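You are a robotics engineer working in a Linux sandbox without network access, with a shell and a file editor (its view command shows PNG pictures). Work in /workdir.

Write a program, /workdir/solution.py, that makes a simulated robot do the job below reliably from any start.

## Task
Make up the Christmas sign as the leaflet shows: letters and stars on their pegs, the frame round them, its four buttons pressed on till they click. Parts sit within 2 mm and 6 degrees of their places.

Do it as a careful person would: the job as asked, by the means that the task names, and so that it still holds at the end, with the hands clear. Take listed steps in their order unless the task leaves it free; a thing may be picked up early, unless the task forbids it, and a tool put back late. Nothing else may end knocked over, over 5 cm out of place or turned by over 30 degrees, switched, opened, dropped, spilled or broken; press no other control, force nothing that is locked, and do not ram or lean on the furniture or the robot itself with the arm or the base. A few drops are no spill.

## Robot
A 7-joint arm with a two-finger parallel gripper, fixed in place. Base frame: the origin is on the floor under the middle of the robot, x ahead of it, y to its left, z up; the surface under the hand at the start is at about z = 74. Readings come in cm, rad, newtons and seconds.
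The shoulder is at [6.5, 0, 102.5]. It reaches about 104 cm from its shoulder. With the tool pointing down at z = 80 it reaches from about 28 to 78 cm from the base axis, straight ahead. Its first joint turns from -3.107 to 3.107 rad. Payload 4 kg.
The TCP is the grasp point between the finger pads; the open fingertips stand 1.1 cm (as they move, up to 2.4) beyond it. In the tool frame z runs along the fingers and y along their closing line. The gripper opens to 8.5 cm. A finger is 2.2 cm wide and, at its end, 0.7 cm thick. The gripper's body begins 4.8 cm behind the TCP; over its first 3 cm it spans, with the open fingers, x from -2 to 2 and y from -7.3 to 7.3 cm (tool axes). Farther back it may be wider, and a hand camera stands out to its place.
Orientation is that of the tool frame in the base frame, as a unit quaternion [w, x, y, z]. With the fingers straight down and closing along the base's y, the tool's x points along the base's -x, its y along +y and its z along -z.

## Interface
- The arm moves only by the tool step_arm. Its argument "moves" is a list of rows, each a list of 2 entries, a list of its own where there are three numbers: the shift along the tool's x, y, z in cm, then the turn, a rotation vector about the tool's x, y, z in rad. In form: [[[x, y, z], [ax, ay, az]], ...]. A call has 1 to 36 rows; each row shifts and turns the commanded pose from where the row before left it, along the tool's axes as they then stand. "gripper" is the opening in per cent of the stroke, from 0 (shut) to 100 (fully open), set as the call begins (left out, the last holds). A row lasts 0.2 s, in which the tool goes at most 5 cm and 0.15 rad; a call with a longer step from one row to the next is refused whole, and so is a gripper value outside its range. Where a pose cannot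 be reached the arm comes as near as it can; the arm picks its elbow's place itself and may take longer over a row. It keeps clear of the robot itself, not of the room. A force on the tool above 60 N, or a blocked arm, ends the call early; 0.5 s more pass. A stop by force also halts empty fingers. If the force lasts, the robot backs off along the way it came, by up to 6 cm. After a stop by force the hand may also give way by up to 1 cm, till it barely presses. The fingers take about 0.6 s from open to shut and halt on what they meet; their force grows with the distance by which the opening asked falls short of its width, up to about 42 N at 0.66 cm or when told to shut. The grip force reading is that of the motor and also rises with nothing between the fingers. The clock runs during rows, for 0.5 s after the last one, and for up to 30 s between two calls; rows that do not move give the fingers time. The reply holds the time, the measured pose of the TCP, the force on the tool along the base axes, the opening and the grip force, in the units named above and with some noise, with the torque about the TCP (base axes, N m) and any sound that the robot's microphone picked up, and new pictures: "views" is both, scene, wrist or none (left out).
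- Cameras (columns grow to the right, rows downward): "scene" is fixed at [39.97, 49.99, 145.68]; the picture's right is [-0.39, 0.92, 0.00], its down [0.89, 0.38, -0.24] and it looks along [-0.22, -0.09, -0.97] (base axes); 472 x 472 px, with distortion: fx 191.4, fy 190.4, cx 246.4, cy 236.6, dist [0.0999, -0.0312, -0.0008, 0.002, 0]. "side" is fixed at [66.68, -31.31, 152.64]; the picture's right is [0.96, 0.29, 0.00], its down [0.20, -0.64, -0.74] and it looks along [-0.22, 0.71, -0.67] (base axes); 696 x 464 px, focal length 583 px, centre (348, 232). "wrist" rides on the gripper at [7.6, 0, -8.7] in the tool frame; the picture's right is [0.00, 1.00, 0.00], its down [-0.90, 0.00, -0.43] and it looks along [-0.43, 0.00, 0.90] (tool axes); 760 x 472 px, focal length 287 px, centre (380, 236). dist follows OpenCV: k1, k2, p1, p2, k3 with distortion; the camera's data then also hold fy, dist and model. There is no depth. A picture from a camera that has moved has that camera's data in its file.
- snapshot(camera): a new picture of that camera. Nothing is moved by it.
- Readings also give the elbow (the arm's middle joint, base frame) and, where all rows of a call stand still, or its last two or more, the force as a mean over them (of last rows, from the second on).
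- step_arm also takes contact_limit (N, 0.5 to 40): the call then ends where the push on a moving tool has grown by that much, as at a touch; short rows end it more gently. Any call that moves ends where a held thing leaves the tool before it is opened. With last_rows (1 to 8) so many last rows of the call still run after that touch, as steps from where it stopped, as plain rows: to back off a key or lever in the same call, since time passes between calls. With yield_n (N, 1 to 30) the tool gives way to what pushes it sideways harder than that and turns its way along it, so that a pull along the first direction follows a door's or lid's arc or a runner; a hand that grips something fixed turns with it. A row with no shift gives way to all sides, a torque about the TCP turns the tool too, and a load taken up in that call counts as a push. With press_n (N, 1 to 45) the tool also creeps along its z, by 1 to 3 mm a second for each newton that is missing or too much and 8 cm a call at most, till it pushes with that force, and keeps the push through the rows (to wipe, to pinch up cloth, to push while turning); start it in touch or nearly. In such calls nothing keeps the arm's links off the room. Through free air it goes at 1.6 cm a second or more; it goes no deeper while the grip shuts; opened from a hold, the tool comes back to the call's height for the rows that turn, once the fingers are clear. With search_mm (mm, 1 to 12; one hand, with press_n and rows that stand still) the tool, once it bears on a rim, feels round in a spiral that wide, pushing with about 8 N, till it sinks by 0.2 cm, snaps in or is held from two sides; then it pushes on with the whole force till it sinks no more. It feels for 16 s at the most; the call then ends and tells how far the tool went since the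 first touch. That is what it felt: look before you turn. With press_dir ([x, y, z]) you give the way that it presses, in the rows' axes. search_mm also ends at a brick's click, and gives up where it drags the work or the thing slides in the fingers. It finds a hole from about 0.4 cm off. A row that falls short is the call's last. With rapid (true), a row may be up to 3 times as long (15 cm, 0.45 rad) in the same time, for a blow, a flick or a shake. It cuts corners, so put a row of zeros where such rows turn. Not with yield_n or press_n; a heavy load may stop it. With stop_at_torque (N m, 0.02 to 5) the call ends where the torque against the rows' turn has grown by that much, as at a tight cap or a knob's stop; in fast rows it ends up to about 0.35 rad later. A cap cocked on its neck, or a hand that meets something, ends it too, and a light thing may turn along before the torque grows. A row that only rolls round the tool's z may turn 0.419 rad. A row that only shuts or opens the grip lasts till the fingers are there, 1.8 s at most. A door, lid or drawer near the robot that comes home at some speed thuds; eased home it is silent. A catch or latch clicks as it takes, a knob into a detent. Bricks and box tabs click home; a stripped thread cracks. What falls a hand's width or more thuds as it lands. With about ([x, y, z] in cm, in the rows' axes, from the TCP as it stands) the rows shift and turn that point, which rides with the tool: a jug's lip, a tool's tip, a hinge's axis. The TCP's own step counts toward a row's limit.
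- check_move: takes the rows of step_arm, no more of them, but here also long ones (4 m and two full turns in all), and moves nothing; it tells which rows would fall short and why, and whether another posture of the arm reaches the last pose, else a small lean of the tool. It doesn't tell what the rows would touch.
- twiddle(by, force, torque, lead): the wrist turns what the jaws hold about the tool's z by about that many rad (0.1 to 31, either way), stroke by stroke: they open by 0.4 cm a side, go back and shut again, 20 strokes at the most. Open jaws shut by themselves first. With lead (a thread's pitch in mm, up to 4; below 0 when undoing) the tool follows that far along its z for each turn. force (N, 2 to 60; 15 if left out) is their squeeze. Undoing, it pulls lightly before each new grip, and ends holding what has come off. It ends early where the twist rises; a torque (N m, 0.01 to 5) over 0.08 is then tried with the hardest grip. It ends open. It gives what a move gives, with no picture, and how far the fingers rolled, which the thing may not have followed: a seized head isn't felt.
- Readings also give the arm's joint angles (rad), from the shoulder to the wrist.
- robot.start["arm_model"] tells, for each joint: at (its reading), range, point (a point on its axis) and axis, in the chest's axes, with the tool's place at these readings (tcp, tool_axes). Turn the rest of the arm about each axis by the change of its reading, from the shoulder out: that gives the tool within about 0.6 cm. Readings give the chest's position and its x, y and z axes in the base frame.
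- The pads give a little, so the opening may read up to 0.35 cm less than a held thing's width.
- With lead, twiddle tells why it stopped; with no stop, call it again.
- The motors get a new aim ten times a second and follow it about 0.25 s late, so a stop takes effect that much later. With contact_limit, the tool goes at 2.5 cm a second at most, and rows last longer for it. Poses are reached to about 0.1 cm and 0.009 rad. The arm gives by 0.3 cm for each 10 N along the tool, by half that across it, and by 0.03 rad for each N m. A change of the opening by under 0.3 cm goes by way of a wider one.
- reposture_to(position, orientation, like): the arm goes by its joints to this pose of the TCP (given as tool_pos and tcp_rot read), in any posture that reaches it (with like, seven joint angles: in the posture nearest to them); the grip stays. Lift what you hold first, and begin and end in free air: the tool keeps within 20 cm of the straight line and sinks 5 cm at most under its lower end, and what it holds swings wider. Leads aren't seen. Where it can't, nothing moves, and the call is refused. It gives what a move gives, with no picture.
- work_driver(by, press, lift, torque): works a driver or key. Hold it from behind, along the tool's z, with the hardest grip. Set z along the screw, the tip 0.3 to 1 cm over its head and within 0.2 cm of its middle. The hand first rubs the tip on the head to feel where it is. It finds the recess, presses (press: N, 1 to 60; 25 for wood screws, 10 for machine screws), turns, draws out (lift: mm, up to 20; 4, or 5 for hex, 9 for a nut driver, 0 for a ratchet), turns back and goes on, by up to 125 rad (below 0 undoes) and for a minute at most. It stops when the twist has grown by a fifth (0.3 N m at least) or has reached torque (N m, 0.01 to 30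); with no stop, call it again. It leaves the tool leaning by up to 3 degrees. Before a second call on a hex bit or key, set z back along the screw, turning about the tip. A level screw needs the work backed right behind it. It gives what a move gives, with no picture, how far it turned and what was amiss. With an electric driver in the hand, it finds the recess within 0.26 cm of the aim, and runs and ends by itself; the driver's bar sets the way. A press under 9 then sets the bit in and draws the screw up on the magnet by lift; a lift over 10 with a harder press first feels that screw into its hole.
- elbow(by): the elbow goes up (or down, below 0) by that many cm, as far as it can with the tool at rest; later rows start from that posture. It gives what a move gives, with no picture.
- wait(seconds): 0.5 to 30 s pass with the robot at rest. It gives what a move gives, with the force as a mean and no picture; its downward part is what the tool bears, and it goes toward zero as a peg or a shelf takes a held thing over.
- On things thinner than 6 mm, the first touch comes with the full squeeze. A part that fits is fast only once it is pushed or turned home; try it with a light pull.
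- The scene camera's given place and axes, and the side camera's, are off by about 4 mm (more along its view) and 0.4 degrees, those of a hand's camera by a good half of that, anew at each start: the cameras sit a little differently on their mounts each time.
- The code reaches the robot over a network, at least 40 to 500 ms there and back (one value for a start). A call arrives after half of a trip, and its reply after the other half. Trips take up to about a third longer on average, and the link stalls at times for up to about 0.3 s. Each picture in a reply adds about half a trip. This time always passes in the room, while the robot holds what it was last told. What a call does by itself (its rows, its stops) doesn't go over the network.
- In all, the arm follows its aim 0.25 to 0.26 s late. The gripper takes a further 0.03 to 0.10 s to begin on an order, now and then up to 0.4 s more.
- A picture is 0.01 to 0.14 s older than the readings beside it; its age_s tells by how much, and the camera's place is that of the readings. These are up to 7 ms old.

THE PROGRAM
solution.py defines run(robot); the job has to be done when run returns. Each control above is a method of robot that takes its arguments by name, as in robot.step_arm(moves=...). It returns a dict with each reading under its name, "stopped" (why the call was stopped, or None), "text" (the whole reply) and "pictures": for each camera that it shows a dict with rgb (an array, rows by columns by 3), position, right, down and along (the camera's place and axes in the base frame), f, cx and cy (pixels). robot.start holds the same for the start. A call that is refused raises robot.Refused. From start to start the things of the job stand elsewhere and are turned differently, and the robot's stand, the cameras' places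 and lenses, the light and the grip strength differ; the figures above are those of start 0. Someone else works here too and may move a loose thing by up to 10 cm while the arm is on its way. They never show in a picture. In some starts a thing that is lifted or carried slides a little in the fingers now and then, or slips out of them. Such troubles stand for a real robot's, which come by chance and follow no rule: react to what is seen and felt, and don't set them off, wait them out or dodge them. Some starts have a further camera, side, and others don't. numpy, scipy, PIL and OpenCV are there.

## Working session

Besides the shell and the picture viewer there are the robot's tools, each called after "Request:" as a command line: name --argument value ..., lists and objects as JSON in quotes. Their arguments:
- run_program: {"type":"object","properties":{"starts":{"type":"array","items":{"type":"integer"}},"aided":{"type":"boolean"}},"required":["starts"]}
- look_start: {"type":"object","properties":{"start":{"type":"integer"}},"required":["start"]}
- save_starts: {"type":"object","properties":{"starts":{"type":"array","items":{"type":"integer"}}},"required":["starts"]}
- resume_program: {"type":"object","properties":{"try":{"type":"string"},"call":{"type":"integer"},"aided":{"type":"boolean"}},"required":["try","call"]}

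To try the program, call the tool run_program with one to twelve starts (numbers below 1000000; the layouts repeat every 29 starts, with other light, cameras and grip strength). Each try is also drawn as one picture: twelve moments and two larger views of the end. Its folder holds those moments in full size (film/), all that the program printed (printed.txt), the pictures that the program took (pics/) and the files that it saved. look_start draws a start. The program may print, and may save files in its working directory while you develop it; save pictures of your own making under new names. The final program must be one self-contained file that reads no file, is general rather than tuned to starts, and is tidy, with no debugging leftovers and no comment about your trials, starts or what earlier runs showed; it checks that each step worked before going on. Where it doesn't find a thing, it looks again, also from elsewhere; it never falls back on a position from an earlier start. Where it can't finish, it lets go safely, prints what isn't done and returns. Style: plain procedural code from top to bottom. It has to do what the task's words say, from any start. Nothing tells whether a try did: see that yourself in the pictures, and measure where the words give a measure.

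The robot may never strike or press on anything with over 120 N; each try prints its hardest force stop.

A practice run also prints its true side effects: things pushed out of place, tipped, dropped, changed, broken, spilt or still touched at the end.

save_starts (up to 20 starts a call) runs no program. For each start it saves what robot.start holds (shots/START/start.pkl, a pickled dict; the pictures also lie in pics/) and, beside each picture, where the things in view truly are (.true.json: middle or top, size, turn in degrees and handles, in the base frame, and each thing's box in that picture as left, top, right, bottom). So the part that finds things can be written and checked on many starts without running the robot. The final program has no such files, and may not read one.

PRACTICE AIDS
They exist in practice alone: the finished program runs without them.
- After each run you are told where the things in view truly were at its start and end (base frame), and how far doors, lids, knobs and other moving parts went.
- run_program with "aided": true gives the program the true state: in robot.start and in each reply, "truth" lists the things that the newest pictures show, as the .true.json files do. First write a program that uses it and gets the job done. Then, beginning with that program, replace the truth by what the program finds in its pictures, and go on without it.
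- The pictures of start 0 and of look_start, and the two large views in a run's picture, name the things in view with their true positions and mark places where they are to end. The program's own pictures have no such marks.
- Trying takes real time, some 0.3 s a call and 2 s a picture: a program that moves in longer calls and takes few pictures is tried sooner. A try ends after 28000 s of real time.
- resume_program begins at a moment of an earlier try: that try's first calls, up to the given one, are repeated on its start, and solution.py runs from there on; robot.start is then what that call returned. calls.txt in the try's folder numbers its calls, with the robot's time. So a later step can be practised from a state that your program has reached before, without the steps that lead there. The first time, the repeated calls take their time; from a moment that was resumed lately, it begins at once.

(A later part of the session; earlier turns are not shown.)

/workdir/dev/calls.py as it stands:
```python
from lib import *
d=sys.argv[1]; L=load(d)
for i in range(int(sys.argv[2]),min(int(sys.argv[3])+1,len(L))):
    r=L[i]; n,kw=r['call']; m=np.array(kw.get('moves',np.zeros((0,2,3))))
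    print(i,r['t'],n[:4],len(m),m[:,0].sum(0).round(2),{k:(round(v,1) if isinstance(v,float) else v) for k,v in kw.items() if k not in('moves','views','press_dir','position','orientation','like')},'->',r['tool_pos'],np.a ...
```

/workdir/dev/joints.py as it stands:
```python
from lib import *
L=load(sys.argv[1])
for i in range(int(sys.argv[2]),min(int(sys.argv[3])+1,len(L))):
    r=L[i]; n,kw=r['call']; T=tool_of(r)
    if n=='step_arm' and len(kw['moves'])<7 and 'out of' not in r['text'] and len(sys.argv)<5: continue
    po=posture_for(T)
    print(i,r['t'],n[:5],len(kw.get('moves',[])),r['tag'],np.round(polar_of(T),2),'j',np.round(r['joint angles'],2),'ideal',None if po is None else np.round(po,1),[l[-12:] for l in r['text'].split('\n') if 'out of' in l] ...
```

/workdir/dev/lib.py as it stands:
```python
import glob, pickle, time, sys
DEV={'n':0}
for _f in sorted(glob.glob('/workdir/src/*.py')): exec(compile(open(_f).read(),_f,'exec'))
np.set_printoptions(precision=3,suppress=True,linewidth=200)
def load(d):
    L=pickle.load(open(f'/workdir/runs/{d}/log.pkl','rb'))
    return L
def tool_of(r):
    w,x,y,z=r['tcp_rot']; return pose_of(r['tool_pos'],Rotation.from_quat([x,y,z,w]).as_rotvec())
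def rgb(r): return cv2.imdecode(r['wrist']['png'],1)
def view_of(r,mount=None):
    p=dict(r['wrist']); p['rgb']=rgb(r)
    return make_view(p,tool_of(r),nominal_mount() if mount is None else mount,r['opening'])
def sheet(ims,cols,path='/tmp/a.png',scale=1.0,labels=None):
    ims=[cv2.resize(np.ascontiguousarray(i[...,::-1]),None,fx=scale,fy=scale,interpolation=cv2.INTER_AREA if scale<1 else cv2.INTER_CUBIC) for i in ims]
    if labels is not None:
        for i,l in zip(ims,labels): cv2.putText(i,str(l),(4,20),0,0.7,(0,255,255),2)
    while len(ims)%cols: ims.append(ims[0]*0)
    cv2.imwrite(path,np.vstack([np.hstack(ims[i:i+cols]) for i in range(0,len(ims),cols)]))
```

```bash
cd /workdir && dev/log.sh 009_start1 009_start3 009_start5 009_start7 009_start12 009_start15 2>&1 | grep -v "^   verify.* 0\.[45]" | head -150
```

```text
== 009_start1
white H t 243.3 cost 1.5 grip [-2.   0.   2.6] [0.   0.48 0.  ] [ 0.7  1.2 -0.2  0.6  0.2 
   stop 71 stopped in row 13: the held thing left the tool; the commanded pose is now the measured on False [ 1.4 -1.1  0.8]
white H: the part slipped out of the fingers
   found 74 False [34.98 71.65 74.01] 0.0 1.0
yellow star t 334.8 cost 1.2 grip [-0.7  0.3  2.7] [0.  0.6 0. ] [ 0.7  1.  -0.2  1.1  0.2
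   stop 106 stopped in row 11: the held thing left the tool; the commanded pose is now the measured on False [ 0.9  0.1 -0.7]
yellow star: the part slipped out of the fingers
   found 110 False [42.3  72.99 74.01] 0.0 0.92
yellow star t 360.1 cost 0.8 grip [-0.5 -0.5  2.7] [1.26 0.36 0.  ] [ 0.4  1.  -0.8  1.1  
yellow star t 397.4 cost 2.1 grip [-0.6  0.3  2.7] [0.   0.36 0.  ] [ 0.1  0.9 -0.9  1.6  
red button t 680.8 cost 0.2 grip [0.  0.  2.8] [-0.79 -0.    0.  ] [ 1.   0.9 -0.1  1.2  0
Not done: brown long strip, brown long strip
== 009_start3
yellow star t 328.2 cost 2.3 grip [-0.7  0.1  2.7] [-0.63  0.36  0.  ] [ 1.2  0.8  0.2  1.
   verify 119 0.95 [ 0.   -0.12 -0.38] [-0.085  0.018 -0.014]
brown short strip t 481.7 cost 0.2 grip [0.  0.  2.7] [ 0. -0.  0.] [ 1.2  1.   0.2  1.  -
   stop 186 stopped in row 4: the force on the tool changed by as much as was asked; the commanded pos False [-0.3  0.7  0.4]
   far end at last 2.14 [-2.6 -0.8  6.2]
   insert False [-0.12 -0.03 -0.01] [-2.6 -0.8  6.2] [ 0.1  -0.08  0.03] 1.78
red button t 612.8 cost 0.1 grip [0.  0.  2.8] [ 1.18 -0.    0.  ] [ 1.2  0.8  0.1  1.3 -0
   verify 241 0.77 [ 0.03 -0.18  0.61] [ 0.109 -0.001 -0.   ]
Not done: brown long strip, brown long strip
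== 009_start5
white O t 286.0 cost 1.7 grip [ 0.4 -0.   2.6] [3.14 0.24 0.  ] [ 0.9  0.8  0.3  1.6 -0.3 
   in hand 82 0.5 [ 0.02  0.   -0.03] [ 0.001  0.001 -0.002] | free 0.5 [ 0.08  0.   -0.12] [ 0.005 -0.017 -0.001]
red button t 621.3 cost 0.1 grip [0.  0.  2.8] [ 1.18 -0.    0.  ] [ 1.   0.6  0.   1.7 -0
   verify 225 0.67 [-0.   -0.07  0.34] [0.068 0.023 0.011]
Not done: brown long strip, brown long strip
== 009_start7
red button t 520.0 cost 0.6 grip [0.  0.  2.8] [ 0. -0.  0.] [ 1.   1.   0.5  0.9 -0.4  1.
   resync 197 0.41 0.016
red button t 571.4 cost 0.0 grip [0.  0.  2.8] [ 0. -0.  0.] [ 0.4  1.1 -0.3  0.7  0.4  1.
   click 'snap' [-2.7 -3.5 14.2]
red button t 615.1 cost 0.2 grip [0.  0.  2.8] [ 2.36 -0.    0.  ] [ 0.9  0.7  0.   1.6 -0
   verify 232 0.39 [-0.03 -0.14  0.02] [-0.1   -0.009  0.002]
Not done: brown long strip, brown long strip
== 009_start12
green O t 208.8 cost 0.3 grip [0.  0.  2.4] [ 0. -0.  0.] [ 0.8  0.7  0.   1.8 -0.   0.5 -
   stop 61 stopped in row 19: the held thing left the tool; the commanded pose is now the measured on False [-0.3  0.   0.3]
green O: the part slipped out of the fingers
   found 64 False [55.65 28.35 75.11] 0.01 0.84
white O t 259.9 cost 13.0 grip [0.  0.6 2.7] [-1.57  0.36 -0.  ] [ 0.3  1.  -0.8  1.4  0.7  1.1  1.2]
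red button t 601.8 cost 0.0 grip [0.  0.  2.8] [ 0.39 -0.    0.  ] [ 1.3  0.7  0.2  1.7 -0
Not done: brown long strip, brown long strip
== 009_start15
red O t 109.8 cost 3.0 grip [0.  0.6 2.7] [-1.57  0.36 -0.  ] [-0.8  0.9  0.1  0.6 -0.1  1
   pregrasp 16 0.0 [0. 0.]
red O: the part isn't where it was
   found 19 False [ 62.22 -58.64  73.98] 0.0 0.99
yellow star t 325.3 cost 1.6 grip [-0.1  0.8  2.7] [-1.88  0.7   0.  ] [-0.8  0.9  0.3  1.
   stop 109 stopped in row 3: the held thing left the tool; the commanded pose is now the measured one False [ 0.5 -0.2  0.5]
yellow star: the part slipped out of the fingers
   found 112 False [ 67.39 -65.71  73.98] 0.0 0.83
yellow star t 345.8 cost 1.4 grip [-0.1  0.7  2.7] [-1.88  0.6   0.  ] [-1.1  1.3 -0.4  0.
   stop 117 stopped in row 3: the held thing left the tool; the commanded pose is now the measured one False [-0.2 -0.3  0.6]
yellow star: the part slipped out of the fingers
   found 120 False [ 67.82 -65.76  73.98] 0.0 0.7
red button t 520.9 cost 0.7 grip [0.  0.  2.8] [-0.39 -0.    0.  ] [-1.1  0.8  0.4  1.6 -0
   put down 217 0.1 [ 48.6 -32.8  76.8] [-0.64  0.    0.  ]
   found 223 False [ 48.62 -32.96  73.98] 0.0 1.0
red button t 739.8 cost 1.0 grip [ 0.2 -0.2  2.9] [-0.79 -0.15  0.  ] [-0.8  0.8  0.1  1.3
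   stop 272 stopped in row 14: the held thing left the tool; the commanded pose is now the measured on False [-0.7 -0.2 -0.2]
red button: the part slipped out of the fingers
   found 276 False [  2.54 -37.45  73.98] 0.0 1.0
red button t 767.9 cost 0.0 grip [0.  0.  2.8] [-1.57 -0.   -0.  ] [-1.3  0.6 -0.7  2.2 -1
   stop 295 None True [ 0.7 -0.3 -0.9]
   resync 295 0.52 0.025
   stop 296 None True [ 0.1  0.4 -0.3]
   resync 296 0.9 0.01
Not done: brown long strip, brown long strip
```

```bash
cd /workdir/dev && python3 calls.py 009_start15 103 128 60 | cut -c1-230; grep -h -A6 "yellow star t" ../runs/009_*/dbg.txt | grep -E "yellow star|grip" | cut -c1-110
```

```text
103 323.6 step 3 [0. 0. 0.] {'gripper': 57.3} -> [40.08, -46.15, 78.3] [-2.53  -0.002  0.001] F [0.3, 0.2, -0.7] 4.92   
104 325.3 step 5 [ 0.  0. -3.] {} -> [40.05, -46.17, 81.29] [-2.53  -0.002  0.001] F [-0.5, -0.9, 0.0] 4.92   PIC
105 330.1 step 18 [  6.06 -29.74   5.12] {'gripper': 57.4} -> [65.96, -65.64, 80.02] [-1.269  0.698  0.002] F [0.7, -0.3, 0.2] 4.92   PIC
106 332.0 step 4 [-1.22 -0.06  1.04] {'contact_limit': 8} -> [65.84, -65.32, 78.48] [-1.269  0.698  0.002] F [0.5, 0.4, -0.6] 4.92   
107 334.1 step 7 [-1.13 -0.08  1.45] {'contact_limit': 6} -> [66.03, -65.34, 76.72] [-1.269  0.698  0.002] F [-0.4, -0.1, 0.1] 4.92   
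108 335.5 step 3 [0. 0. 0.] {'gripper': 0.0} -> [66.03, -65.34, 77.07] [-1.273  0.703  0.007] F [-1.6, 0.5, 3.9] 3.85   
109 336.9 step 3 [ 1.61  0.   -1.91] {} -> [65.91, -65.28, 77.95] [-1.263  0.701 -0.004] F [0.5, -0.2, 0.5] 0.0  stopped in row 3: the held thing left the tool; the commande 
110 338.1 step 3 [ 1.55  0.01 -1.83] {} -> [65.77, -65.26, 80.25] [-1.264  0.696 -0.004] F [0.1, 0.7, -0.3] 0.0   
111 340.8 step 10 [ -5.84   0.   -11.15] {'gripper': 100.0} -> [64.36, -53.8, 86.21] [-1.674  0.444 -0.004] F [-0.2, -0.9, -0.4] 8.54   PIC
112 345.8 step 20 [ 0.57 11.21  0.28] {'gripper': 100.0} -> [54.72, -62.67, 86.17] [0.012 0.448 0.001] F [0.2, -0.9, 0.0] 8.54   PIC
113 350.1 step 14 [ 6.78 -2.77 10.78] {'gripper': 57.4} -> [66.57, -65.18, 80.07] [-1.029  0.596  0.001] F [-0.2, 0.6, -0.1] 4.93   PIC
114 352.1 step 4 [-0.74 -0.08  1.41] {'contact_limit': 8} -> [66.82, -65.35, 78.42] [-1.028  0.595  0.003] F [-0.5, -0.6, -0.3] 4.93   
115 353.9 step 6 [-1.06  0.04  1.38] {'contact_limit': 6} -> [66.72, -65.33, 76.73] [-1.029  0.596  0.001] F [0.2, 0.3, -0.3] 4.93   
116 355.4 step 3 [0. 0. 0.] {'gripper': 0.0} -> [66.69, -65.32, 76.89] [-1.03   0.6    0.004] F [0.1, -0.6, 2.5] 3.96   
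117 356.7 step 3 [ 1.41  0.   -2.06] {} -> [66.66, -65.16, 77.97] [-1.029  0.592  0.004] F [-0.2, -0.3, 0.6] 0.0  stopped in row 3: the held thing left the tool; the commande 
118 358.0 step 3 [ 1.34 -0.01 -1.99] {} -> [66.66, -65.15, 80.29] [-1.029  0.59   0.005] F [-0.3, -0.1, 0.4] 0.0   
119 360.9 step 11 [ -6.85  -1.42 -10.86] {'gripper': 100.0} -> [64.89, -53.35, 86.2] [-1.664  0.449 -0.005] F [0.5, 0.7, 0.8] 8.51   PIC
120 365.9 step 20 [ 0.57 11.17  0.27] {'gripper': 100.0} -> [55.31, -62.3, 86.16] [0.026 0.446 0.004] F [-0.5, -1.0, 0.0] 8.51   PIC
121 369.6 step 12 [ 7.26 -0.24 11.07] {'gripper': 57.4} -> [67.13, -65.51, 80.16] [-0.709  0.599 -0.004] F [0.7, 0.1, 0.4] 4.9   PIC
122 371.6 step 4 [-0.95  0.07  1.37] {'contact_limit': 8} -> [67.02, -65.59, 78.45] [-0.715  0.599 -0.004] F [0.0, -1.0, -0.1] 4.9   
123 373.4 step 6 [-0.98 -0.07  1.46] {'contact_limit': 6} -> [67.1, -65.61, 76.61] [-0.716  0.599 -0.002] F [0.1, 0.0, 0.6] 4.9   
124 374.9 step 3 [0. 0. 0.] {'gripper': 0.0} -> [67.1, -65.6, 76.62] [-0.715  0.599 -0.004] F [-0.5, 0.8, 1.0] 4.07   
125 376.2 step 3 [ 1.41  0.   -2.06] {} -> [67.22, -65.54, 79.17] [-0.715  0.599 -0.004] F [1.2, 0.6, -0.4] 4.07   
126 383.1 step 31 [-37.07  -0.6  -26.64] {} -> [22.26, -46.68, 80.41] [ 0.     0.599 -0.   ] F [0.0, 1.0, 0.6] 4.07   PIC
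127 384.8 step 3 [-0.46  0.13  0.54] {'contact_limit': 8} -> [22.18, -46.85, 79.6] [-0.002  0.599  0.001] F [0.6, 0.3, -0.6] 4.07   
128 386.0 step 3 [ 0.07 -0.04 -0.08] {'contact_limit': 8} -> [22.26, -46.82, 79.71] [ 0.     0.599 -0.   ] F [-0.6, 0.5, 0.5] 4.07   
yellow star t 334.8 cost 1.2 grip [-0.7  0.3  2.7] [0.  0.6 0. ] [ 0.7  1.  -0.2  1.1  0.2  1.1  1.4]
   grip 4.01 4.18 36.2 [0.1 0.2 1.7] [0.127 0.007]
yellow star: the part slipped out of the fingers
yellow star t 360.1 cost 0.8 grip [-0.5 -0.5  2.7] [1.26 0.36 0.  ] [ 0.4  1.  -0.8  1.1  0.3  0.9  0.9]
   grip 4.21 4.18 35.4 [-0.1  0.  -0. ] [0.044 0.006]
yellow star t 397.4 cost 2.1 grip [-0.6  0.3  2.7] [0.   0.36 0.  ] [ 0.1  0.9 -0.9  1.6  0.5  0.7  0.8]
   grip 4.2 4.18 35.7 [ 0.  -0.2  0.9] [0.144 0.005]
yellow star t 314.4 cost 0.0 grip [0.  0.3 2.5] [ 0. -0.  0.] [ 0.8  0.7 -0.3  1.7  0.3  0.8  1.2]
   grip 4.18 4.18 30.9 [ 0.2 -0.5  0.2] [0.123 0.004]
yellow star t 340.5 cost 0.0 grip [ 0.2 -0.3  2.5] [ 0.63 -0.    0.  ] [ 1.2  0.7  0.2  1.6 -0.2  0.8 -0.4]
   grip 4.15 4.18 30.5 [-0.2  0.   0. ] [0.181 0.006]
yellow star t 311.6 cost 0.8 grip [-0.5 -0.5  2.7] [1.26 0.36 0.  ] [ 1.2  1.1  0.7  1.1 -0.1  1.1 -1.6]
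   grip 0.0 4.18 25.0 [-0.7 -0.3  5.2] [1.207 0.017]
yellow star: the fingers didn't close on the part
yellow star t 337.4 cost 0.8 grip [-0.5 -0.5  2.7] [1.26 0.36 0.  ] [ 1.7  1.2  0.7  0.7 -0.3  1.1 -1. ]
   grip 4.2 4.18 30.9 [0.1 0.1 0.4] [0.092 0.003]
yellow star t 388.3 cost 1.6 grip [-0.7  0.3  2.7] [0.  0.7 0. ] [ 1.3  0.8  0.6  1.6 -0.6  0.5  0. ]
   grip 4.03 4.18 30.0 [ 0. -0. -0.] [0.074 0.007]
yellow star t 298.8 cost 0.3 grip [-0.3  0.1  2.5] [-1.88 -0.    0.  ] [-1.4  0.8 -0.4  1.6  0.3  0.8  0.9]
   grip 4.17 4.18 38.5 [-0.1  0.   0.3] [0.03  0.004]
yellow star t 325.3 cost 1.6 grip [-0.1  0.8  2.7] [-1.88  0.7   0.  ] [-0.8  0.9  0.3  1.3 -0.3  1.  -1.4]
   grip 3.85 4.18 34.7 [-0.2  0.   1.7] [0.439 0.006]
yellow star: the part slipped out of the fingers
yellow star t 345.8 cost 1.4 grip [-0.1  0.7  2.7] [-1.88  0.6   0.  ] [-1.1  1.3 -0.4  0.2 -0.   1.4  1.1]
   grip 3.96 4.18 37.3 [-0.2 -0.2  1.3] [0.208 0.005]
yellow star: the part slipped out of the fingers
yellow star t 365.9 cost 2.4 grip [-0.1  0.7  2.7] [-1.88  0.6   0.  ] [-1.1  1.4 -0.4  0.2  0.   1.4  1.1]
   grip 4.07 4.18 38.9 [-0.1  0.  -0.2] [0.087 0.003]
yellow star t 383.9 cost 0.1 grip [0.  0.3 2.5] [ 0. -0.  0.] [ 0.5  0.7 -0.3  1.6  0.3  0.8  0.7]
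   grip 4.16 4.18 20.4 [ 0.1 -0.   0.1] [0.038 0.001]
yellow star t 413.9 cost 2.0 grip [-0.8  0.3  2.6] [0.  0.8 0. ] [ 0.8  0.9 -0.1  1.3  0.1  1.   0. ]
yellow star: the part isn't where it was
yellow star t 427.6 cost 2.0 grip [-0.8  0.3  2.6] [0.  0.8 0. ] [ 0.5  1.2 -0.3  0.2 -0.1  1.4  1. ]
yellow star: the part isn't where it was
yellow star t 447.0 cost 8.2 grip [-0.6  0.3  2.7] [0.   0.48 0.  ] [ 0.5  1.3 -0.7  0.2  0.3  1.4  1. ]
   grip 3.97 4.18 20.9 [-0.6  0.   2.1] [0.306 0.012]
yellow star: the part slipped out of the fingers
yellow star t 469.3 cost 3.3 grip [-0.8  0.3  2.6] [0.  0.8 0. ] [ 0.4  1.2 -0.5  0.3  0.1  1.4  1. ]
   grip 4.03 4.18 20.3 [-0.   0.   0.3] [0.076 0.003]
yellow star t 302.3 cost 0.3 grip [-0.4 -0.1  2.6] [1.26 0.12 0.  ] [ 0.7  0.9 -0.2  1.3  0.2  1.   1.4]
   grip 4.17 4.18 25.7 [-0.1 -0.1  0.1] [0.114 0.004]
yellow star t 328.2 cost 2.3 grip [-0.7  0.1  2.7] [-0.63  0.36  0.  ] [ 1.2  0.8  0.2  1.4 -0.1  0.8 -0.5]
   grip 4.21 4.18 25.6 [ 0.2 -0.   0.7] [0.06  0.005]
yellow star t 311.8 cost 0.0 grip [0.  0.3 2.5] [ 0. -0.  0.] [ 1.1  0.8  0.5  1.6 -0.2  0.8 -1.4]
   grip 4.19 4.18 34.7 [-0.2  0.1  1.6] [0.05  0.004]
yellow star t 337.8 cost 0.0 grip [ 0.2 -0.3  2.5] [ 0.63 -0.    0.  ] [ 0.9  0.7  0.   1.6  0.   0.8 -0.4]
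   grip 4.14 4.18 34.6 [-0.2  0.1  0. ] [0.088 0.003]
yellow star t 313.1 cost 0.3 grip [-0.4 -0.1  2.6] [1.26 0.12 0.  ] [ 0.8  0.8  0.4  1.5 -0.4  0.9 -1.1]
   grip 4.15 4.18 40.6 [ 0.1 -0.1  0. ] [0.084 0.012]
yellow star t 339.5 cost 0.5 grip [-0.5  0.   2.7] [-0.63  0.24  0.  ] [ 0.9  0.7  0.1  1.6 -0.1  0.7 -0.3]
   grip 4.18 4.18 40.3 [-0.  -0.2  0. ] [0.086 0.011]
```

```bash
cd /workdir && dev/log.sh 009_start13 009_start24 2>&1 | head -90; cat dev/lib.py dev/show.py
```

```text
== 009_start13
white O t 286.4 cost 3.4 grip [-0.6  0.   2.6] [0.   0.48 0.  ] [ 0.6  0.8 -0.2  1.5  0.2 
   in hand 88 0.47 [ 0.02  0.   -0.02] [ 0.     0.001 -0.003] | free 0.47 [-0.07  0.01 -0.14] [ 0.003  0.07  -0.003]
yellow star t 311.6 cost 0.8 grip [-0.5 -0.5  2.7] [1.26 0.36 0.  ] [ 1.2  1.1  0.7  1.1 -
   stop 98 stopped in row 3: the held thing left the tool; the commanded pose is now the measured one False [-0.4 -0.5  1.4]
yellow star: the fingers didn't close on the part
   found 103 False [32.95 76.91 74.01] 0.0 0.79
yellow star t 337.4 cost 0.8 grip [-0.5 -0.5  2.7] [1.26 0.36 0.  ] [ 1.7  1.2  0.7  0.7 -
   stop 114 stopped in row 5: the force on the tool changed by as much as was asked; the commanded pos False [-0.7 -1.6  1.9]
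   insert False [-0.03 -0.07  0.79] [-0.7 -1.6  1.9] [-0.02  0.02  0.  ] 4.2
yellow star: the part didn't go down on its pegs
brown long strip t 467.9 cost 1.0 grip [5.1 0.  2.7] [ 0. -0.  0.] [0.9 1.3 0.1 0.3 0.3 1.
   in hand 164 0.54 [ 0.05 -0.05 -0.05] [ 0.001 -0.011  0.009] | free 0.93 [ 0.1  -0.   -0.69] [ 0.001 -0.113  0.002]
brown short strip t 508.3 cost 0.3 grip [0.  0.  2.7] [ 0. -0.  0.] [ 0.6  0.9  0.1  1.2 -
   insert True [0.06 0.08 0.23] [ 2.2 -0.2  4.4] [-0.13  0.11 -0.17] 1.78
brown short strip t 537.7 cost 0.1 grip [0.  0.  2.7] [ 0. -0.  0.] [ 0.9  1.1 -0.2  0.7  
   far end at last 2.81 [ 0.2 -2.8  4.2]
red button t 679.2 cost 0.2 grip [0.  0.  2.8] [ 1.18 -0.    0.  ] [ 0.9  1.  -0.1  1.   0
   verify 268 0.63 [-0.01 -0.09  0.33] [0.078 0.021 0.009]
   verify 271 0.51 [-0.04 -0.08  0.57] [ 0.002 -0.    -0.   ]
   verify 271 0.47 [-0.01 -0.11  0.39] [-0.124  0.     0.001]
   verify 274 0.51 [-0.01 -0.28  0.5 ] [-0.145  0.002  0.002]
Not done: brown long strip, brown long strip
== 009_start24
green O t 202.0 cost 0.3 grip [0.  0.  2.4] [ 0. -0.  0.] [ 0.5  0.8 -0.1  1.4  0.1  0.9  
   stop 57 stopped in row 8: the held thing left the tool; the commanded pose is now the measured one False [-0.5 -0.1  0.9]
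green O: the part slipped out of the fingers
   stop 61 None True [ 0.3 -0.8 -0.2]
   resync 61 10.49 1.17
   found 64 False [36.89  1.46 73.99] 0.0 0.94
green O t 240.0 cost 0.3 grip [0.  0.  2.4] [ 0. -0.  0.] [ 1.3  0.3  0.6  2.4  0.6  0.4 -
   stop 72 stopped in row 22: the held thing left the tool; the commanded pose is now the measured on False [ 0.3  0.2 -0.7]
green O: the part slipped out of the fingers
   found 76 False [51.85 22.67 75.79] 0.0 0.97
green O t 272.6 cost 5.6 grip [-0.7  0.   2.6] [0.  0.7 0. ] [ 1.6  0.8  1.2  2.  -0.6  0.6 -0.5]
white O t 333.4 cost 0.2 grip [0.  0.  2.4] [ 3.14 -0.    0.  ] [ 1.8  1.2  1.4  2.   1.9 
   stop 103 None True [ 0.  -0.8  0.6]
   resync 103 36.95 0.765
   stop 104 None True [1.2 0.2 0. ]
   resync 104 3.74 0.002
yellow star t 413.9 cost 2.0 grip [-0.8  0.3  2.6] [0.  0.8 0. ] [ 0.8  0.9 -0.1  1.3  0.1
   pregrasp 132 0.48 [0.029 0.003]
yellow star: the part isn't where it was
   found 135 False [70.55 62.62 73.99] 0.0 0.84
yellow star t 427.6 cost 2.0 grip [-0.8  0.3  2.6] [0.  0.8 0. ] [ 0.5  1.2 -0.3  0.2 -0.1
   pregrasp 136 0.0 [0. 0.]
yellow star: the part isn't where it was
   found 140 False [68.35 56.25 73.99] 0.0 0.84
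yellow star t 447.0 cost 8.2 grip [-0.6  0.3  2.7] [0.   0.48 0.  ] [ 0.5  1.3 -0.7  0.2  0.3  1.4  1. ]
   pregrasp 142 0.6 [0.012 0.001]
   stop 146 stopped in row 3: the held thing left the tool; the commanded pose is now the measured one False [ 0.   0.  -0.6]
yellow star: the part slipped out of the fingers
   stop 147 stopped in row 3: the held thing left the tool; the commanded pose is now the measured one False [-0.3  0.3  0.3]
   found 149 False [68.25 56.19 73.99] 0.0 0.81
brown short strip t 569.0 cost 0.4 grip [0.  0.  2.7] [ 0. -0.  0.] [ 1.1  0.8  0.5  1.6  
   stop 199 None True [ 0.1  0.3 -0.6]
   resync 199 9.33 0.035
   stop 200 None True [-0.5  0.7  0.6]
   resync 200 23.37 0.01
   refused
   refused
   refused
   refused
   refused
   refused
   refused
   refused
   refused
   stop 202 None True [-0.3  0.8  0.7]
   resync 202 9.86 0.045
   stop 203 None True [-0.8 -0.2 -0.2]
   resync 203 21.62 0.008
   refused
   refused
   refused
   refused
   refused
   refused
   refused
   refused
   refused
   stop 205 None True [-0.2  0.9  0.1]
   resync 205 10.48 0.053
   stop 206 None True [-0.5  0.3  0.1]
   resync 206 19.24 0.01
   refused
   refused
   refused
   refused
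   refused
import glob, pickle, time, sys
DEV={'n':0}
for _f in sorted(glob.glob('/workdir/src/*.py')): exec(compile(open(_f).read(),_f,'exec'))
np.set_printoptions(precision=3,suppress=True,linewidth=200)
def load(d):
    L=pickle.load(open(f'/workdir/runs/{d}/log.pkl','rb'))
    return L
def tool_of(r):
    w,x,y,z=r['tcp_rot']; return pose_of(r['tool_pos'],Rotation.from_quat([x,y,z,w]).as_rotvec())
def rgb(r): return cv2.imdecode(r['wrist']['png'],1)
def view_of(r,mount=None):
    p=dict(r['wrist']); p['rgb']=rgb(r)
    return make_view(p,tool_of(r),nominal_mount() if mount is None else mount,r['opening'])
def sheet(ims,cols,path='/tmp/a.png',scale=1.0,labels=None):
    ims=[cv2.resize(np.ascontiguousarray(i[...,::-1]),None,fx=scale,fy=scale,interpolation=cv2.INTER_AREA if scale<1 else cv2.INTER_CUBIC) for i in ims]
    if labels is not None:
        for i,l in zip(ims,labels): cv2.putText(i,str(l),(4,20),0,0.7,(0,255,255),2)
    while len(ims)%cols: ims.append(ims[0]*0)
    cv2.imwrite(path,np.vstack([np.hstack(ims[i:i+cols]) for i in range(0,len(ims),cols)]))
from lib import *
d=sys.argv[1]; L=load(d); D=pickle.load(open(f'/workdir/runs/{d}/dev.pkl','rb')); ims=[]; ids=[int(a) for a in sys.argv[2].split(',')]
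mount=D['job']['mount']
crop=[int(a) for a in sys.argv[3].split(',')] if len(sys.argv)>3 else [0,760,0,472]
sc=float(sys.argv[4]) if len(sys.argv)>4 else 0.66
for i in ids:
    v=view_of(L[i],mount); im=cv2.resize(v.rgb.astype(np.uint8),None,fx=sc,fy=sc,interpolation=cv2.INTER_CUBIC if sc>1 else cv2.INTER_AREA)
    for n,kind,pose,_ in D.get('fits',[]):
        if n==i:
            e=seen_edges((SHAPES[kind] if isinstance(kind,str) else kind),'red',carry(inverse(pose),v.camera[:3,3]))[0]
            for u in (project(v,carry(pose,e))+0.5)*sc: cv2.circle(im,(int(u[0]),int(u[1])),0,(0,255,255),-1)
    ims.append(im[int(crop[2]*sc):int(crop[3]*sc),int(crop[0]*sc):int(crop[1]*sc)])
sheet(ims,max(1,min(len(ims),1540//ims[0].shape[1])),labels=ids)
```

```bash
cd /workdir/dev && python3 joints.py 009_start24 55 201 | cut -c1-200; python3 - <<'E'
import pickle,glob
import numpy as np
s=pickle.load(open(sorted(glob.glob('/workdir/shots/*/start.pkl'))[0],'rb'))
print(s['arm_model']); print({k:v for k,v in s.items() if 'chest' in k})
print({tuple(np.round(pickle.load(open(f,'rb'))['chest position'],0)) for f in glob.glob('/workdir/shots/*/start.pkl')}, len(glob.glob('/workdir/shots/*/start.pkl')))
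print({tuple(np.round(pickle.load(open(f,'rb'))['arm_model']['joints'][0]['point'],0)) for f in glob.glob('/workdir/shots/*/start.pkl')})
E
```

```text
57 215.5 step_ 21 hover [ 0.17 36.29 81.99  0.71 -0.    0.  ] j [ 0.18  0.49  0.03  2.09 -0.02  0.56  0.73] ideal [ 0.2  0.5  0.   2.1 -0.   0.6  0.7] []
59 220.6 step_ 9 search [-0.05 30.96 86.44  0.99  0.45 -0.01] j [-1.08  0.4  -0.73  2.38 -0.49  0.38  1.8 ] ideal None []
60 222.2 elbow 0 search [-0.05 30.96 86.45  0.99  0.45 -0.01] j [-0.97  0.36 -0.58  2.38 -0.64  0.42  1.95] ideal None ['m can: row 1']
61 224.8 step_ 18 search [ 0.05 31.09 86.41  0.53  0.45 -0.01] j [-1.03  0.36 -0.91  2.53 -0.45  0.06  1.23] ideal None ['d 0.122 rad)']
63 236.2 repos 0 search [  0.05  45.05 108.51  -0.     0.3    0.01] j [ 0.    0.12 -0.04  1.65 -0.    1.08  0.  ] ideal [ 0.   0.1  0.   1.6 -0.   1.1  0. ] []
64 240.0 step_ 13 search [ 0.39 31.09 86.56 -0.98  0.45  0.  ] j [ 1.34  0.33  0.64  2.41  0.62  0.42 -1.89] ideal None []
65 242.3 elbow 0 pregrasp [ 0.39 31.07 86.53 -0.98  0.45  0.  ] j [ 1.03  0.3   0.25  2.4   0.83  0.51 -2.12] ideal None ['m can: row 1']
66 246.6 step_ 16 pregrasp [ 0.05 30.92 79.85  0.49 -0.   -0.  ] j [-0.47  0.59 -0.7   2.27  0.79  0.54 -0.31] ideal [0.  0.5 0.  2.3 0.  0.4 0.5] []
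71 255.2 elbow 0 hover [ 0.05 30.95 78.88  0.48 -0.   -0.  ] j [-0.27  0.55 -0.42  2.28  0.57  0.41 -0.09] ideal [0.  0.5 0.  2.3 0.  0.3 0.5] ['m can: row 1']
72 260.7 step_ 22 hover [ 0.48 52.28 80.01  1.06  0.    0.  ] j [ 0.09  0.91 -0.7   1.53  0.66  0.96  0.55] ideal [ 0.5  0.8  0.   1.5 -0.   0.8  1.1] []
74 264.4 elbow 0 search [ 0.49 52.26 82.37  1.06  0.    0.  ] j [ 0.41  0.74 -0.12  1.53  0.1   0.87  0.98] ideal [ 0.5  0.7  0.   1.5 -0.   0.9  1.1] ['m can: row 1']
75 267.8 step_ 10 search [ 0.34 47.05 86.47  0.96  0.45 -0.  ] j [-0.29  0.59 -0.5   1.93 -0.29  0.52  1.42] ideal [ 0.1  0.5  0.   1.9 -0.7  0.7  1.8] []
76 272.6 step_ 19 search [ 0.63 47.   86.52 -0.95  0.45 -0.  ] j [ 1.65  0.8   1.18  1.97 -0.63  0.61 -0.53] ideal [ 0.9  0.5  0.   1.9  0.7  0.6 -1.8] []
77 279.0 elbow 0 pregrasp [ 0.63 47.01 86.49 -0.94  0.45 -0.  ] j [ 1.06  0.53  0.23  1.95  0.58  0.58 -1.67] ideal [ 0.9  0.5  0.   1.9  0.8  0.6 -1.8] ['m can: row 1']
78 284.4 step_ 21 pregrasp [ 0.45 50.82 81.82  1.02  0.69 -0.  ] j [ 0.52  0.86  0.71  1.91  1.7  -1.22 -0.61] ideal [ 0.1  0.8  0.   1.9 -1.1  0.8  2.4] []
83 293.6 elbow 0 hover [ 0.45 50.86 80.88  1.03  0.7   0.  ] j [ 0.1   0.78  0.08  1.88  1.94 -0.82 -0.7 ] ideal [ 0.1  0.8  0.   1.9 -1.2  0.8  2.4] ['m can: row 1']
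84 295.8 step_ 7 hover [ 0.47 51.94 80.24  1.07  0.7   0.01] j [ 0.13  0.81  0.08  1.82  1.98 -0.84 -0.72] ideal [ 0.1  0.8  0.   1.8 -1.1  0.8  2.4] []
90 310.1 step_ 18 pregrasp [ 0.9  84.12 80.1   0.53  0.48 -0.  ] j [ 0.88  1.35  0.52  0.38  2.28 -1.12 -2.31] ideal [ 0.8  1.3  0.   0.4 -0.3  1.1  0.7] []
93 315.6 step_ 7 pregrasp [ 0.9  84.17 76.7   0.53  0.48 -0.  ] j [ 0.88  1.39  0.52  0.39  2.26 -1.07 -2.28] ideal [ 0.8  1.4  0.   0.4 -0.3  1.   0.8] []
96 325.2 step_ 29 hover [ 0.76 51.47 80.38 -0.78  0.48 -0.  ] j [ 1.77  1.2   1.4   1.95  1.82 -0.8  -3.04] ideal [ 1.   0.7  0.   1.9  1.   0.5 -2. ] []
102 334.8 elbow 0 pregrasp [ 0.76 51.45 81.53 -0.78  0.48 -0.  ] j [ 1.78  1.16  1.4   1.95  1.86 -0.8  -3.05] ideal [ 1.   0.7  0.   1.9  1.   0.5 -1.9] ['m can: row 1']
103 336.8 step_ 18 pregrasp [ 0.62 54.76 81.78 -0.8   0.39 -0.  ] j [ 1.51  1.58  1.88  1.77  1.6  -1.49 -3.06] ideal [ 0.8  0.7  0.   1.7  0.6  0.6 -1.5] ['d 0.035 rad)']
104 339.2 step_ 7 pregrasp [  0.62  54.45 104.26  -0.8    0.39  -0.  ] j [ 1.3   1.4   2.43  1.45  1.65 -2.05 -3.06] ideal [ 0.8  0.4  0.   1.4  0.4  1.1 -1.1] ['and 0.0 rad)']
105 353.7 repos 0 pregrasp [  0.62  44.97 108.49   0.     0.3   -0.  ] j [0.62 0.12 0.   1.65 0.   1.07 0.  ] ideal [ 0.6  0.1  0.   1.7  0.   1.1 -0. ] []
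106 358.3 step_ 19 pregrasp [ 0.05 68.15 79.86 -0.89 -0.    0.  ] j [ 0.14  1.14  0.29  0.75 -0.28  1.28 -0.77] ideal [ 0.   1.1  0.   0.7 -0.   1.3 -0.9] []
111 373.3 step_ 36 hover [ 0.61 51.19 81.89  0.73  0.   -0.  ] j [ 0.47  0.74 -0.23  1.58  0.21  0.84  0.56] ideal [0.6 0.7 0.  1.6 0.  0.8 0.7] []
112 375.5 step_ 7 hover [ 0.66 49.69 80.04  0.88 -0.   -0.  ] j [ 0.49  0.75 -0.27  1.64  0.26  0.78  0.66] ideal [0.7 0.7 0.  1.7 0.  0.8 0.9] []
118 388.4 step_ 15 pregrasp [ 0.03 49.56 79.94  0.39 -0.    0.  ] j [ 0.03  0.73  0.    1.66 -0.    0.75  0.4 ] ideal [ 0.   0.7  0.   1.7 -0.   0.8  0.4] []
123 401.6 step_ 27 hover [ 0.82 57.29 80.17  0.09 -0.   -0.  ] j [ 0.77  0.87 -0.1   1.34  0.09  0.94  0.03] ideal [0.8 0.9 0.  1.3 0.  0.9 0.1] []
132 418.2 step_ 15 pregrasp [ 0.78 89.47 79.98 -0.61  0.8  -0.  ] j [ 1.03  1.44  0.53  0.36  0.11  0.83 -0.99] ideal [ 1.   1.4  0.   0.3  0.7  0.9 -1.1] []
134 422.7 step_ 9 search [ 0.85 79.44 86.21 -0.93  0.45 -0.  ] j [ 1.04  1.32  0.41  0.2  -0.01  1.4  -1.05] ideal None []
135 427.6 step_ 19 search [ 0.68 78.16 92.13  0.92  0.45 -0.  ] j [ 0.49  1.24 -0.3   0.24 -0.1   1.45  1.04] ideal [ 0.5  1.2  0.   0.2 -0.4  1.5  1.1] []
136 434.4 step_ 21 pregrasp [ 0.78 89.48 80.02 -0.61  0.8   0.  ] j [ 1.09  1.48  0.97  0.38 -0.39  0.84 -0.87] ideal [ 1.   1.4  0.   0.3  0.7  0.9 -1.1] []
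138 439.1 elbow 0 search [ 0.78 89.41 82.42 -0.61  0.8   0.  ] j [ 0.98  1.4   0.17  0.36  0.52  0.88 -1.06] ideal [ 1.   1.4  0.   0.4  0.7  0.9 -1.1] ['m can: row 1']
139 442.1 step_ 9 search [ 0.85 79.4  86.16 -0.93  0.45 -0.  ] j [ 1.    1.32  0.05  0.22  0.35  1.39 -1.1 ] ideal None []
140 447.0 step_ 19 search [ 0.68 78.15 92.16  0.93  0.45 -0.  ] j [ 0.46  1.26 -0.71  0.23  0.3   1.45  1.  ] ideal [ 0.5  1.2  0.   0.2 -0.4  1.5  1.1] []
141 449.2 elbow 0 pregrasp [ 0.68 78.15 92.18  0.93  0.45 -0.  ] j [ 0.47  1.26 -0.57  0.22  0.17  1.45  1.01] ideal [ 0.5  1.2  0.   0.2 -0.4  1.5  1.1] ['m can: row 1']
142 453.6 step_ 16 pregrasp [ 0.74 83.45 80.14 -0.41  0.48 -0.  ] j [ 0.85  1.26  0.13  0.55  0.13  0.91 -0.57] ideal [ 0.8  1.3  0.   0.6  0.3  0.9 -0.6] []
144 457.8 step_ 7 pregrasp [ 0.74 83.48 76.72 -0.41  0.48 -0.  ] j [ 0.85  1.31  0.13  0.56  0.14  0.86 -0.58] ideal [ 0.8  1.3  0.   0.6  0.3  0.9 -0.6] []
148 464.5 step_ 9 search [ 0.82 78.41 86.36 -0.93  0.46  0.  ] j [ 1.02  1.23  0.28  0.42  0.14  1.27 -1.09] ideal [ 1.   1.2  0.   0.4  0.4  1.3 -1.2] []
149 469.3 step_ 19 search [ 0.63 77.52 92.39  0.93  0.45 -0.  ] j [ 0.41  1.21 -0.5   0.32  0.09  1.4   1.02] ideal [ 0.5  1.2  0.   0.3 -0.4  1.4  1.1] []
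150 475.7 step_ 21 pregrasp [ 0.74 83.51 80.21 -0.76  0.8  -0.  ] j [ 1.22  1.38  0.95  0.72 -0.28  0.77 -1.02] ideal [ 1.   1.3  0.   0.7  0.9  0.9 -1.5] []
155 485.8 elbow 0 hover [ 0.74 83.5  79.09 -0.76  0.8   0.  ] j [ 1.02  1.3   0.19  0.72  0.7   0.8  -1.43] ideal [ 1.   1.3  0.   0.7  0.9  0.9 -1.5] ['m can: row 1']
156 494.1 step_ 36 hover [ 0.58 40.41 96.11  1.2   0.8  -0.  ] j [ 0.48  0.47  0.64  2.    2.1  -1.37 -0.65] ideal [ 0.   0.4  0.   2.  -0.9  1.1  2.3] []
157 497.5 step_ 13 hover [ 0.54 45.72 80.23  1.63  0.8  -0.01] j [ 0.38  0.98  0.48  1.61  2.11 -1.44 -0.37] ideal [ 0.1  0.9  0.   1.6 -0.8  1.2  2.6] []
163 513.9 step_ 13 pregrasp [ 1.01 48.47 80.36  0.54  0.24 -0.  ] j [ 1.53  0.81  0.95  1.95  1.94 -0.86 -1.48] ideal [ 0.9  0.6  0.   1.9 -0.4  0.4  0.9] []
165 518.2 step_ 7 pregrasp [ 1.01 48.53 76.81  0.54  0.24 -0.  ] j [ 1.49  0.87  0.88  1.96  1.84 -0.81 -1.4 ] ideal [ 0.9  0.7  0.   1.9 -0.4  0.3  1. ] []
168 523.1 elbow 0 hover [ 1.01 48.53 79.29  0.54  0.25 -0.  ] j [ 1.22  0.68  0.44  1.94  2.25 -0.54 -1.72] ideal [ 0.9  0.7  0.   1.9 -0.4  0.4  1. ] ['m can: row 1']
169 527.9 step_ 20 hover [ 0.63 64.22 81.73  0.91  0.24 -0.  ] j [ 0.79  0.95  0.52  1.23  2.39 -1.03 -1.69] ideal [ 0.5  0.9  0.   1.2 -0.3  0.9  1.2] []
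175 537.2 step_ 7 insert [ 0.64 64.12 78.6   0.91  0.25 -0.  ] j [ 0.78  0.99  0.51  1.26  2.36 -0.98 -1.66] ideal [ 0.5  0.9  0.   1.2 -0.3  0.8  1.2] []
178 544.8 step_ 11 pregrasp [ 0.9  48.71 80.22  0.67  0.    0.  ] j [ 1.3   0.79  0.66  1.71  2.53 -0.86 -1.96] ideal [ 0.9  0.7  0.   1.7 -0.   0.7  0.7] []
180 549.2 step_ 7 pregrasp [ 0.9  48.62 76.61  0.67  0.    0.  ] j [ 1.27  0.84  0.6   1.73  2.49 -0.78 -1.92] ideal [ 0.9  0.8  0.   1.7 -0.   0.6  0.7] []
183 553.7 elbow 0 hover [ 0.9  48.63 79.02  0.68  0.   -0.  ] j [ 1.13  0.75  0.37  1.71  2.77 -0.75 -2.14] ideal [ 0.9  0.7  0.   1.7 -0.   0.7  0.7] ['m can: row 1']
184 556.2 step_ 9 hover [ 0.86 52.53 81.38  0.69  0.    0.  ] j [ 1.12  0.78  0.46  1.55  2.73 -0.9  -2.12] ideal [ 0.9  0.8  0.   1.5 -0.   0.8  0.7] []
190 565.6 step_ 7 insert [ 0.85 52.51 78.43  0.69  0.   -0.01] j [ 1.12  0.83  0.45  1.57  2.69 -0.83 -2.09] ideal [0.9 0.8 0.  1.6 0.  0.8 0.7] []
193 575.3 step_ 18 pregrasp [ 0.31 46.83 80.2  -0.21  0.    0.  ] j [ 0.8   0.8   0.78  1.78  2.42 -0.88 -2.72] ideal [ 0.3  0.7  0.   1.8 -0.   0.7 -0.2] []
198 584.0 elbow 0 hover [ 0.31 46.95 79.17 -0.21  0.    0.  ] j [ 0.61  0.74  0.47  1.77  2.67 -0.74 -2.94] ideal [ 0.3  0.7  0.   1.8 -0.   0.7 -0.2] ['m can: row 1']
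199 588.2 step_ 23 hover [ 0.68 58.74 82.14 -0.67  0.    0.  ] j [ 1.23  1.49  1.83  1.3   1.58 -1.84 -3.06] ideal [ 0.7  0.9  0.   1.3 -0.   1.  -0.7] ['and 0.0 rad)']
200 589.3 step_ 7 hover [ 0.68 58.67 84.62 -0.67  0.    0.  ] j [ 1.24  1.41  1.78  1.28  1.66 -1.82 -3.06] ideal [ 0.7  0.8  0.   1.2 -0.   1.1 -0.7] ['and 0.0 rad)']
201 592.5 elbow 0 hover [ 0.68 58.66 84.59 -0.67  0.    0.  ] j [ 1.24  1.41  1.78  1.28  1.66 -1.82 -3.06] ideal [ 0.7  0.8  0.   1.3 -0.   1.1 -0.7] ['m can: row 1']
{'at': [1.48423, 0.32638, 0.09477, 1.3823, -0.03072, 1.43414, 1.75126], 'range': [[-3.05433, 3.05433], [-2.19911, 2.19911], [-3.05433, 3.05433], [0.03491, 2.53073], [-3.05433, 3.05433], [-2.04204, 2.04204], [-3.05433, 3.05433]], 'point': [[6.0, 0.0, -12.84], [6.54, -0.05, 0.0], [7.75, 6.62, 19.93], [7.71, 13.45, 39.84], [10.79, 33.87, 36.98], [12.66, 44.2, 35.54], [12.64, 44.21, 18.79]], 'axis': [[0.0, 0.0, 1.0], [-0.9963, 0.0865, 0.0], [-0.0277, -0.3194, -0.9472], [-0.984, 0.1754, -0.0303], [-0.1779, -0.9746, 0.1361], [-0.9837, 0.1796, 0.0001], [0.0, -0.0002, 1.0]], 'slides': [False, False, False, False, False, False, False], 'tcp': [12.64, 44.21, 4.59], 'tool_axes': [[-1.0, 0.0, 0.0], [0.0, 1.0, 0.0002], [0.0, 0.0002, -1.0]]}
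{'chest position': [0.02, -0.02, 102.49], 'chest axes': [[1.0, 0.0, 0.0], [0.0, 1.0, 0.0], [0.0, 0.0, 1.0]]}
{(np.float64(-0.0), np.float64(0.0), np.float64(102.0))} 29Traceback (most recent call last):
  File "<stdin>", line 6, in <module>
KeyError: 'joints'
```

```bash
cd /workdir && python3 - <<'P'
import re,glob
for r in sorted(glob.glob('runs/009*')):
    L=open(r+'/dbg.txt').read().split('\n'); heads=[]
    for k,l in enumerate(L):
        if ' cost ' in l: heads.append(l[:22])
        if 'board off' in l:
            v=[float(x) for x in re.findall(r'-?\d+\.?\d*',l)]
            if max(abs(v[0]),abs(v[1]))>0.13 or abs(v[5])>0.008: print(r[5:],heads[-2:],l.strip())
P
sed -n '/long strip t 467/,/red button t 5[89]/p' runs/009_start13/dbg.txt | cut -c1-120 | grep -v "settle\|board fit" | head -70
```

```text
009_start13 ['red H t 113.3 cost 0.7', 'red O t 160.4 cost 0.3'] board off [ 0.025 -0.     0.019] [-0.0002 -0.0003 -0.0087]
009_start13 ['red O t 160.4 cost 0.3', 'green H t 191.8 cost 0'] board off [ 0.044  0.098 -0.002] [-0.     -0.0011  0.0088]
009_start13 ['brown long strip t 417', 'brown long strip t 467'] board off [-0.178  0.714 -0.   ] [-0.0003 -0.0004 -0.0331]
009_start13 ['brown short strip t 50', 'brown short strip t 53'] board off [ 0.135 -0.008 -0.026] [-0.0006 -0.0004 -0.0059]
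009_start7 ['brown long strip t 365', 'brown long strip t 398'] board off [-0.057 -0.171 -0.011] [-0.0002  0.0004  0.0021]
009_start7 ['brown short strip t 42', 'brown short strip t 45'] board off [-0.152 -0.063 -0.014] [0.     0.0003 0.003 ]
brown long strip t 467.9 cost 1.0 grip [5.1 0.  2.7] [ 0. -0.  0.] [0.9 1.3 0.1 0.3 0.3 1.4 1.4]
   pregrasp 158 0.98 [0.022 0.   ]
   grip 1.8 1.8 31.2 [ 0.1  0.1 -0. ] [0.074 0.013]
   in hand 164 0.54 [ 0.05 -0.05 -0.05] [ 0.001 -0.011  0.009] | free 0.93 [ 0.1  -0.   -0.69] [ 0.001 -0.113  0.002]
   board off [-0.178  0.714 -0.   ] [-0.0003 -0.0004 -0.0331]
   elbow [0.707, 0.885, 0.155, 1.257, -0.14, 1.002, -1.295] (np.float64(0.1809606182257724), np.float64(0.00937092124485
   in hand 166 0.93 [0.   0.01 0.01] [-0.     0.    -0.001] | free 0.92 [0.   0.01 0.03] [-0.001  0.001 -0.001]
   board off [-0.007  0.021 -0.019] [-0.0004 -0.0002 -0.0015]
   poke 168 [ 0.03  0.01 -0.06] [-0.1 -0.1 -0.5] [ 0.03 -0.04 -0.02]
   far end -0.02 0.1
   poke 170 [-0.06 -0.02  0.09] [ 1.3  1.6 -0.2] [ 0.02 -0.09 -0.03]
   far end at last 1.21 [-0.3 -0.1  3.1]
   insert True [-0.02 -0.1  -0.01] [-0.3 -0.1  3.1] [ 0.01  0.04 -0.01] 1.8
   verify 173 0.86 [ 0.04 -0.04  0.03] [ 0.019  0.005 -0.002]
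brown short strip t 508.3 cost 0.3 grip [0.  0.  2.7] [ 0. -0.  0.] [ 0.6  0.9  0.1  1.2 -0.2  1.1 -1.2]
   pregrasp 174 1.0 [0.018 0.001]
   grip 1.78 1.8 30.6 [-0.3 -0.1  0.1] [0.084 0.008]
   in hand 179 0.84 [ 0.03 -0.    0.  ] [ 0.     0.004 -0.002] | free 0.85 [ 0.03  0.   -0.  ] [ 0.002  0.006 -0.002]
   board off [-0.091  0.002 -0.008] [ 0.0001 -0.0008  0.0001]
   poke 181 [-0.1  -0.02 -0.03] [ 0.2 -0.3 -0.1] [-0.03 -0.02 -0.02]
   far end -0.09 0.4
   poke 183 [ 0.05  0.01 -0.06] [-0.2  0.9 -0.6] [ 0.06 -0.01 -0.14]
   ledge [-0.5  0.4 -0.4] -0.53
   poke 186 [0.04 0.09 0.27] [ 0.2 -1.7  2.2] [-0.18  0.2   0.  ]
   far end at last 0.91 [ 2.2 -0.2  4.4]
   insert True [0.06 0.08 0.23] [ 2.2 -0.2  4.4] [-0.13  0.11 -0.17] 1.78
   verify 189 0.8 [0.17 0.   0.02] [-0.002 -0.005 -0.001]
brown short strip t 537.7 cost 0.1 grip [0.  0.  2.7] [ 0. -0.  0.] [ 0.9  1.1 -0.2  0.7  0.2  1.3 -0.2]
   pregrasp 190 1.0 [0.043 0.001]
   grip 1.8 1.8 30.9 [ 0.  -0.3  0. ] [0.015 0.014]
   in hand 195 0.81 [-0.01  0.01  0.  ] [ 0.     0.007 -0.003] | free 0.83 [-0.    0.01 -0.01] [ 0.002  0.014 -0.003]
   board off [ 0.135 -0.008 -0.026] [-0.0006 -0.0004 -0.0059]
   poke 199 [-0.05  0.    0.03] [-0.   0.3 -0.5] [-0.02  0.01  0.01]
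   far end 0.27 0.3
   poke 201 [-0.05  0.01  0.04] [ 0.4  0.1 -0.1] [ 0.   -0.03  0.03]
   ledge [-1.4  0.2 -0.6] -0.06
   poke 204 [-0.06 -0.16 -0.01] [ 1.9 -0.1  1.4] [-0.14  0.12 -0.07]
   far end at last 2.81 [ 0.2 -2.8  4.2]
   insert True [-0.1  -0.06  0.02] [ 0.2 -2.8  4.2] [-0.08  0.06 -0.09] 1.8
   verify 207 0.86 [-0.12  0.03  0.03] [-0.003 -0.005 -0.004]
red button t 567.5 cost 1.1 grip [-0.  -0.5  3. ] [1.57 0.24 0.  ] [ 0.5  1.2 -0.2  0.6  0.2  1.3  0.2]
   pregrasp 208 0.85 [0.006 0.077]
   grip 1.57 1.6 31.0 [0.  0.2 0.1] [0.114 0.012]
   in hand 213 0.65 [-0.02 -0.05  0.  ] [-0.     0.     0.003] | free 0.75 [-0.01 -0.27  0.25] [-0.388  0.    -0.001]
   board [56.88 45.01 74.01] -46.3
   in hand 216 0.6 [ 0.01 -0.   -0.  ] [-0.    -0.     0.003] | free 0.68 [ 0.02 -0.21 -0.05] [-0.216 -0.005  0.019]
   board off [-0.    -0.06   0.016] [ 0.0001 -0.0001 -0.0015]
   poke 219 [-0.03  0.    0.02] [0.6 0.9 0.1] [ 0.   -0.01  0.  ]
   heard 220 snap
   insert True [-0.02  0.01  0.01] [-0.8  0.1  1. ] [0.   0.03 0.01] 1.57
   click 'snap' [-0.8  0.1  1. ]
   verify 222 1.0 [-0.05  0.08  0.14] [ 0.018 -0.003  0.001]
red button t 613.8 cost 1.2 grip [-0.5  0.   3. ] [0.   0.24 0.  ] [ 0.8  1.2 -0.3  0.6  0.2  1.1  0.2]
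   pregrasp 223 0.95 [0.112 0.039]
   grip 1.59 1.6 30.3 [-0.   0.3  0.2] [0.051 0.01 ]
   in hand 228 0.7 [-0.02  0.   -0.01] [ 0.     0.    -0.002] | free 0.79 [-0.35 -0.   -0.62] [0.001 0.06  0.002]
   board off [-0.027  0.12  -0.003] [0.     0.0001 0.0024]
   poke 231 [ 0.02 -0.03  0.05] [ 0.   0.5 -0.5] [-0.02 -0.02  0.02]
   heard 232 snap
   insert True [0.02 0.03 0.04] [-0.8 -2.1  2.6] [-0.04  0.   -0.02] 1.62
   click 'snap' [-0.8 -2.1  2.6]
   verify 234 0.88 [0.02 0.05 0.1 ] [ 0.001 -0.012  0.   ]
red button t 645.5 cost 0.0 grip [0.  0.  2.8] [ 1.18 -0.    0.  ] [ 0.6  1.2 -0.1  0.5  0.1  1.2 -0.2]
   pregrasp 235 1.0 [0.041 0.01 ]
   grip 1.6 1.6 31.4 [0.1 0.1 0.1] [0.098 0.009]
   in hand 241 0.78 [-0. -0.  0.] [ 0.    -0.    -0.013] | free 0.9 [-0.03 -0.07 -0.18] [ 0.09  -0.032 -0.08 ]
   board off [ 0.042 -0.041 -0.018] [ 0.     -0.0002 -0.0014]
   in hand 242 0.88 [-0.01  0.01  0.  ] [0.    0.    0.006] | free 0.88 [0.01 0.09 0.09] [0.011 0.001 0.022]
   board off [-0.012  0.015  0.003] [-0.     -0.0001  0.0007]
   poke 244 [0.08 0.01 0.06] [-0.6 -0.2  0.4] [-0.01  0.02 -0.01]
```

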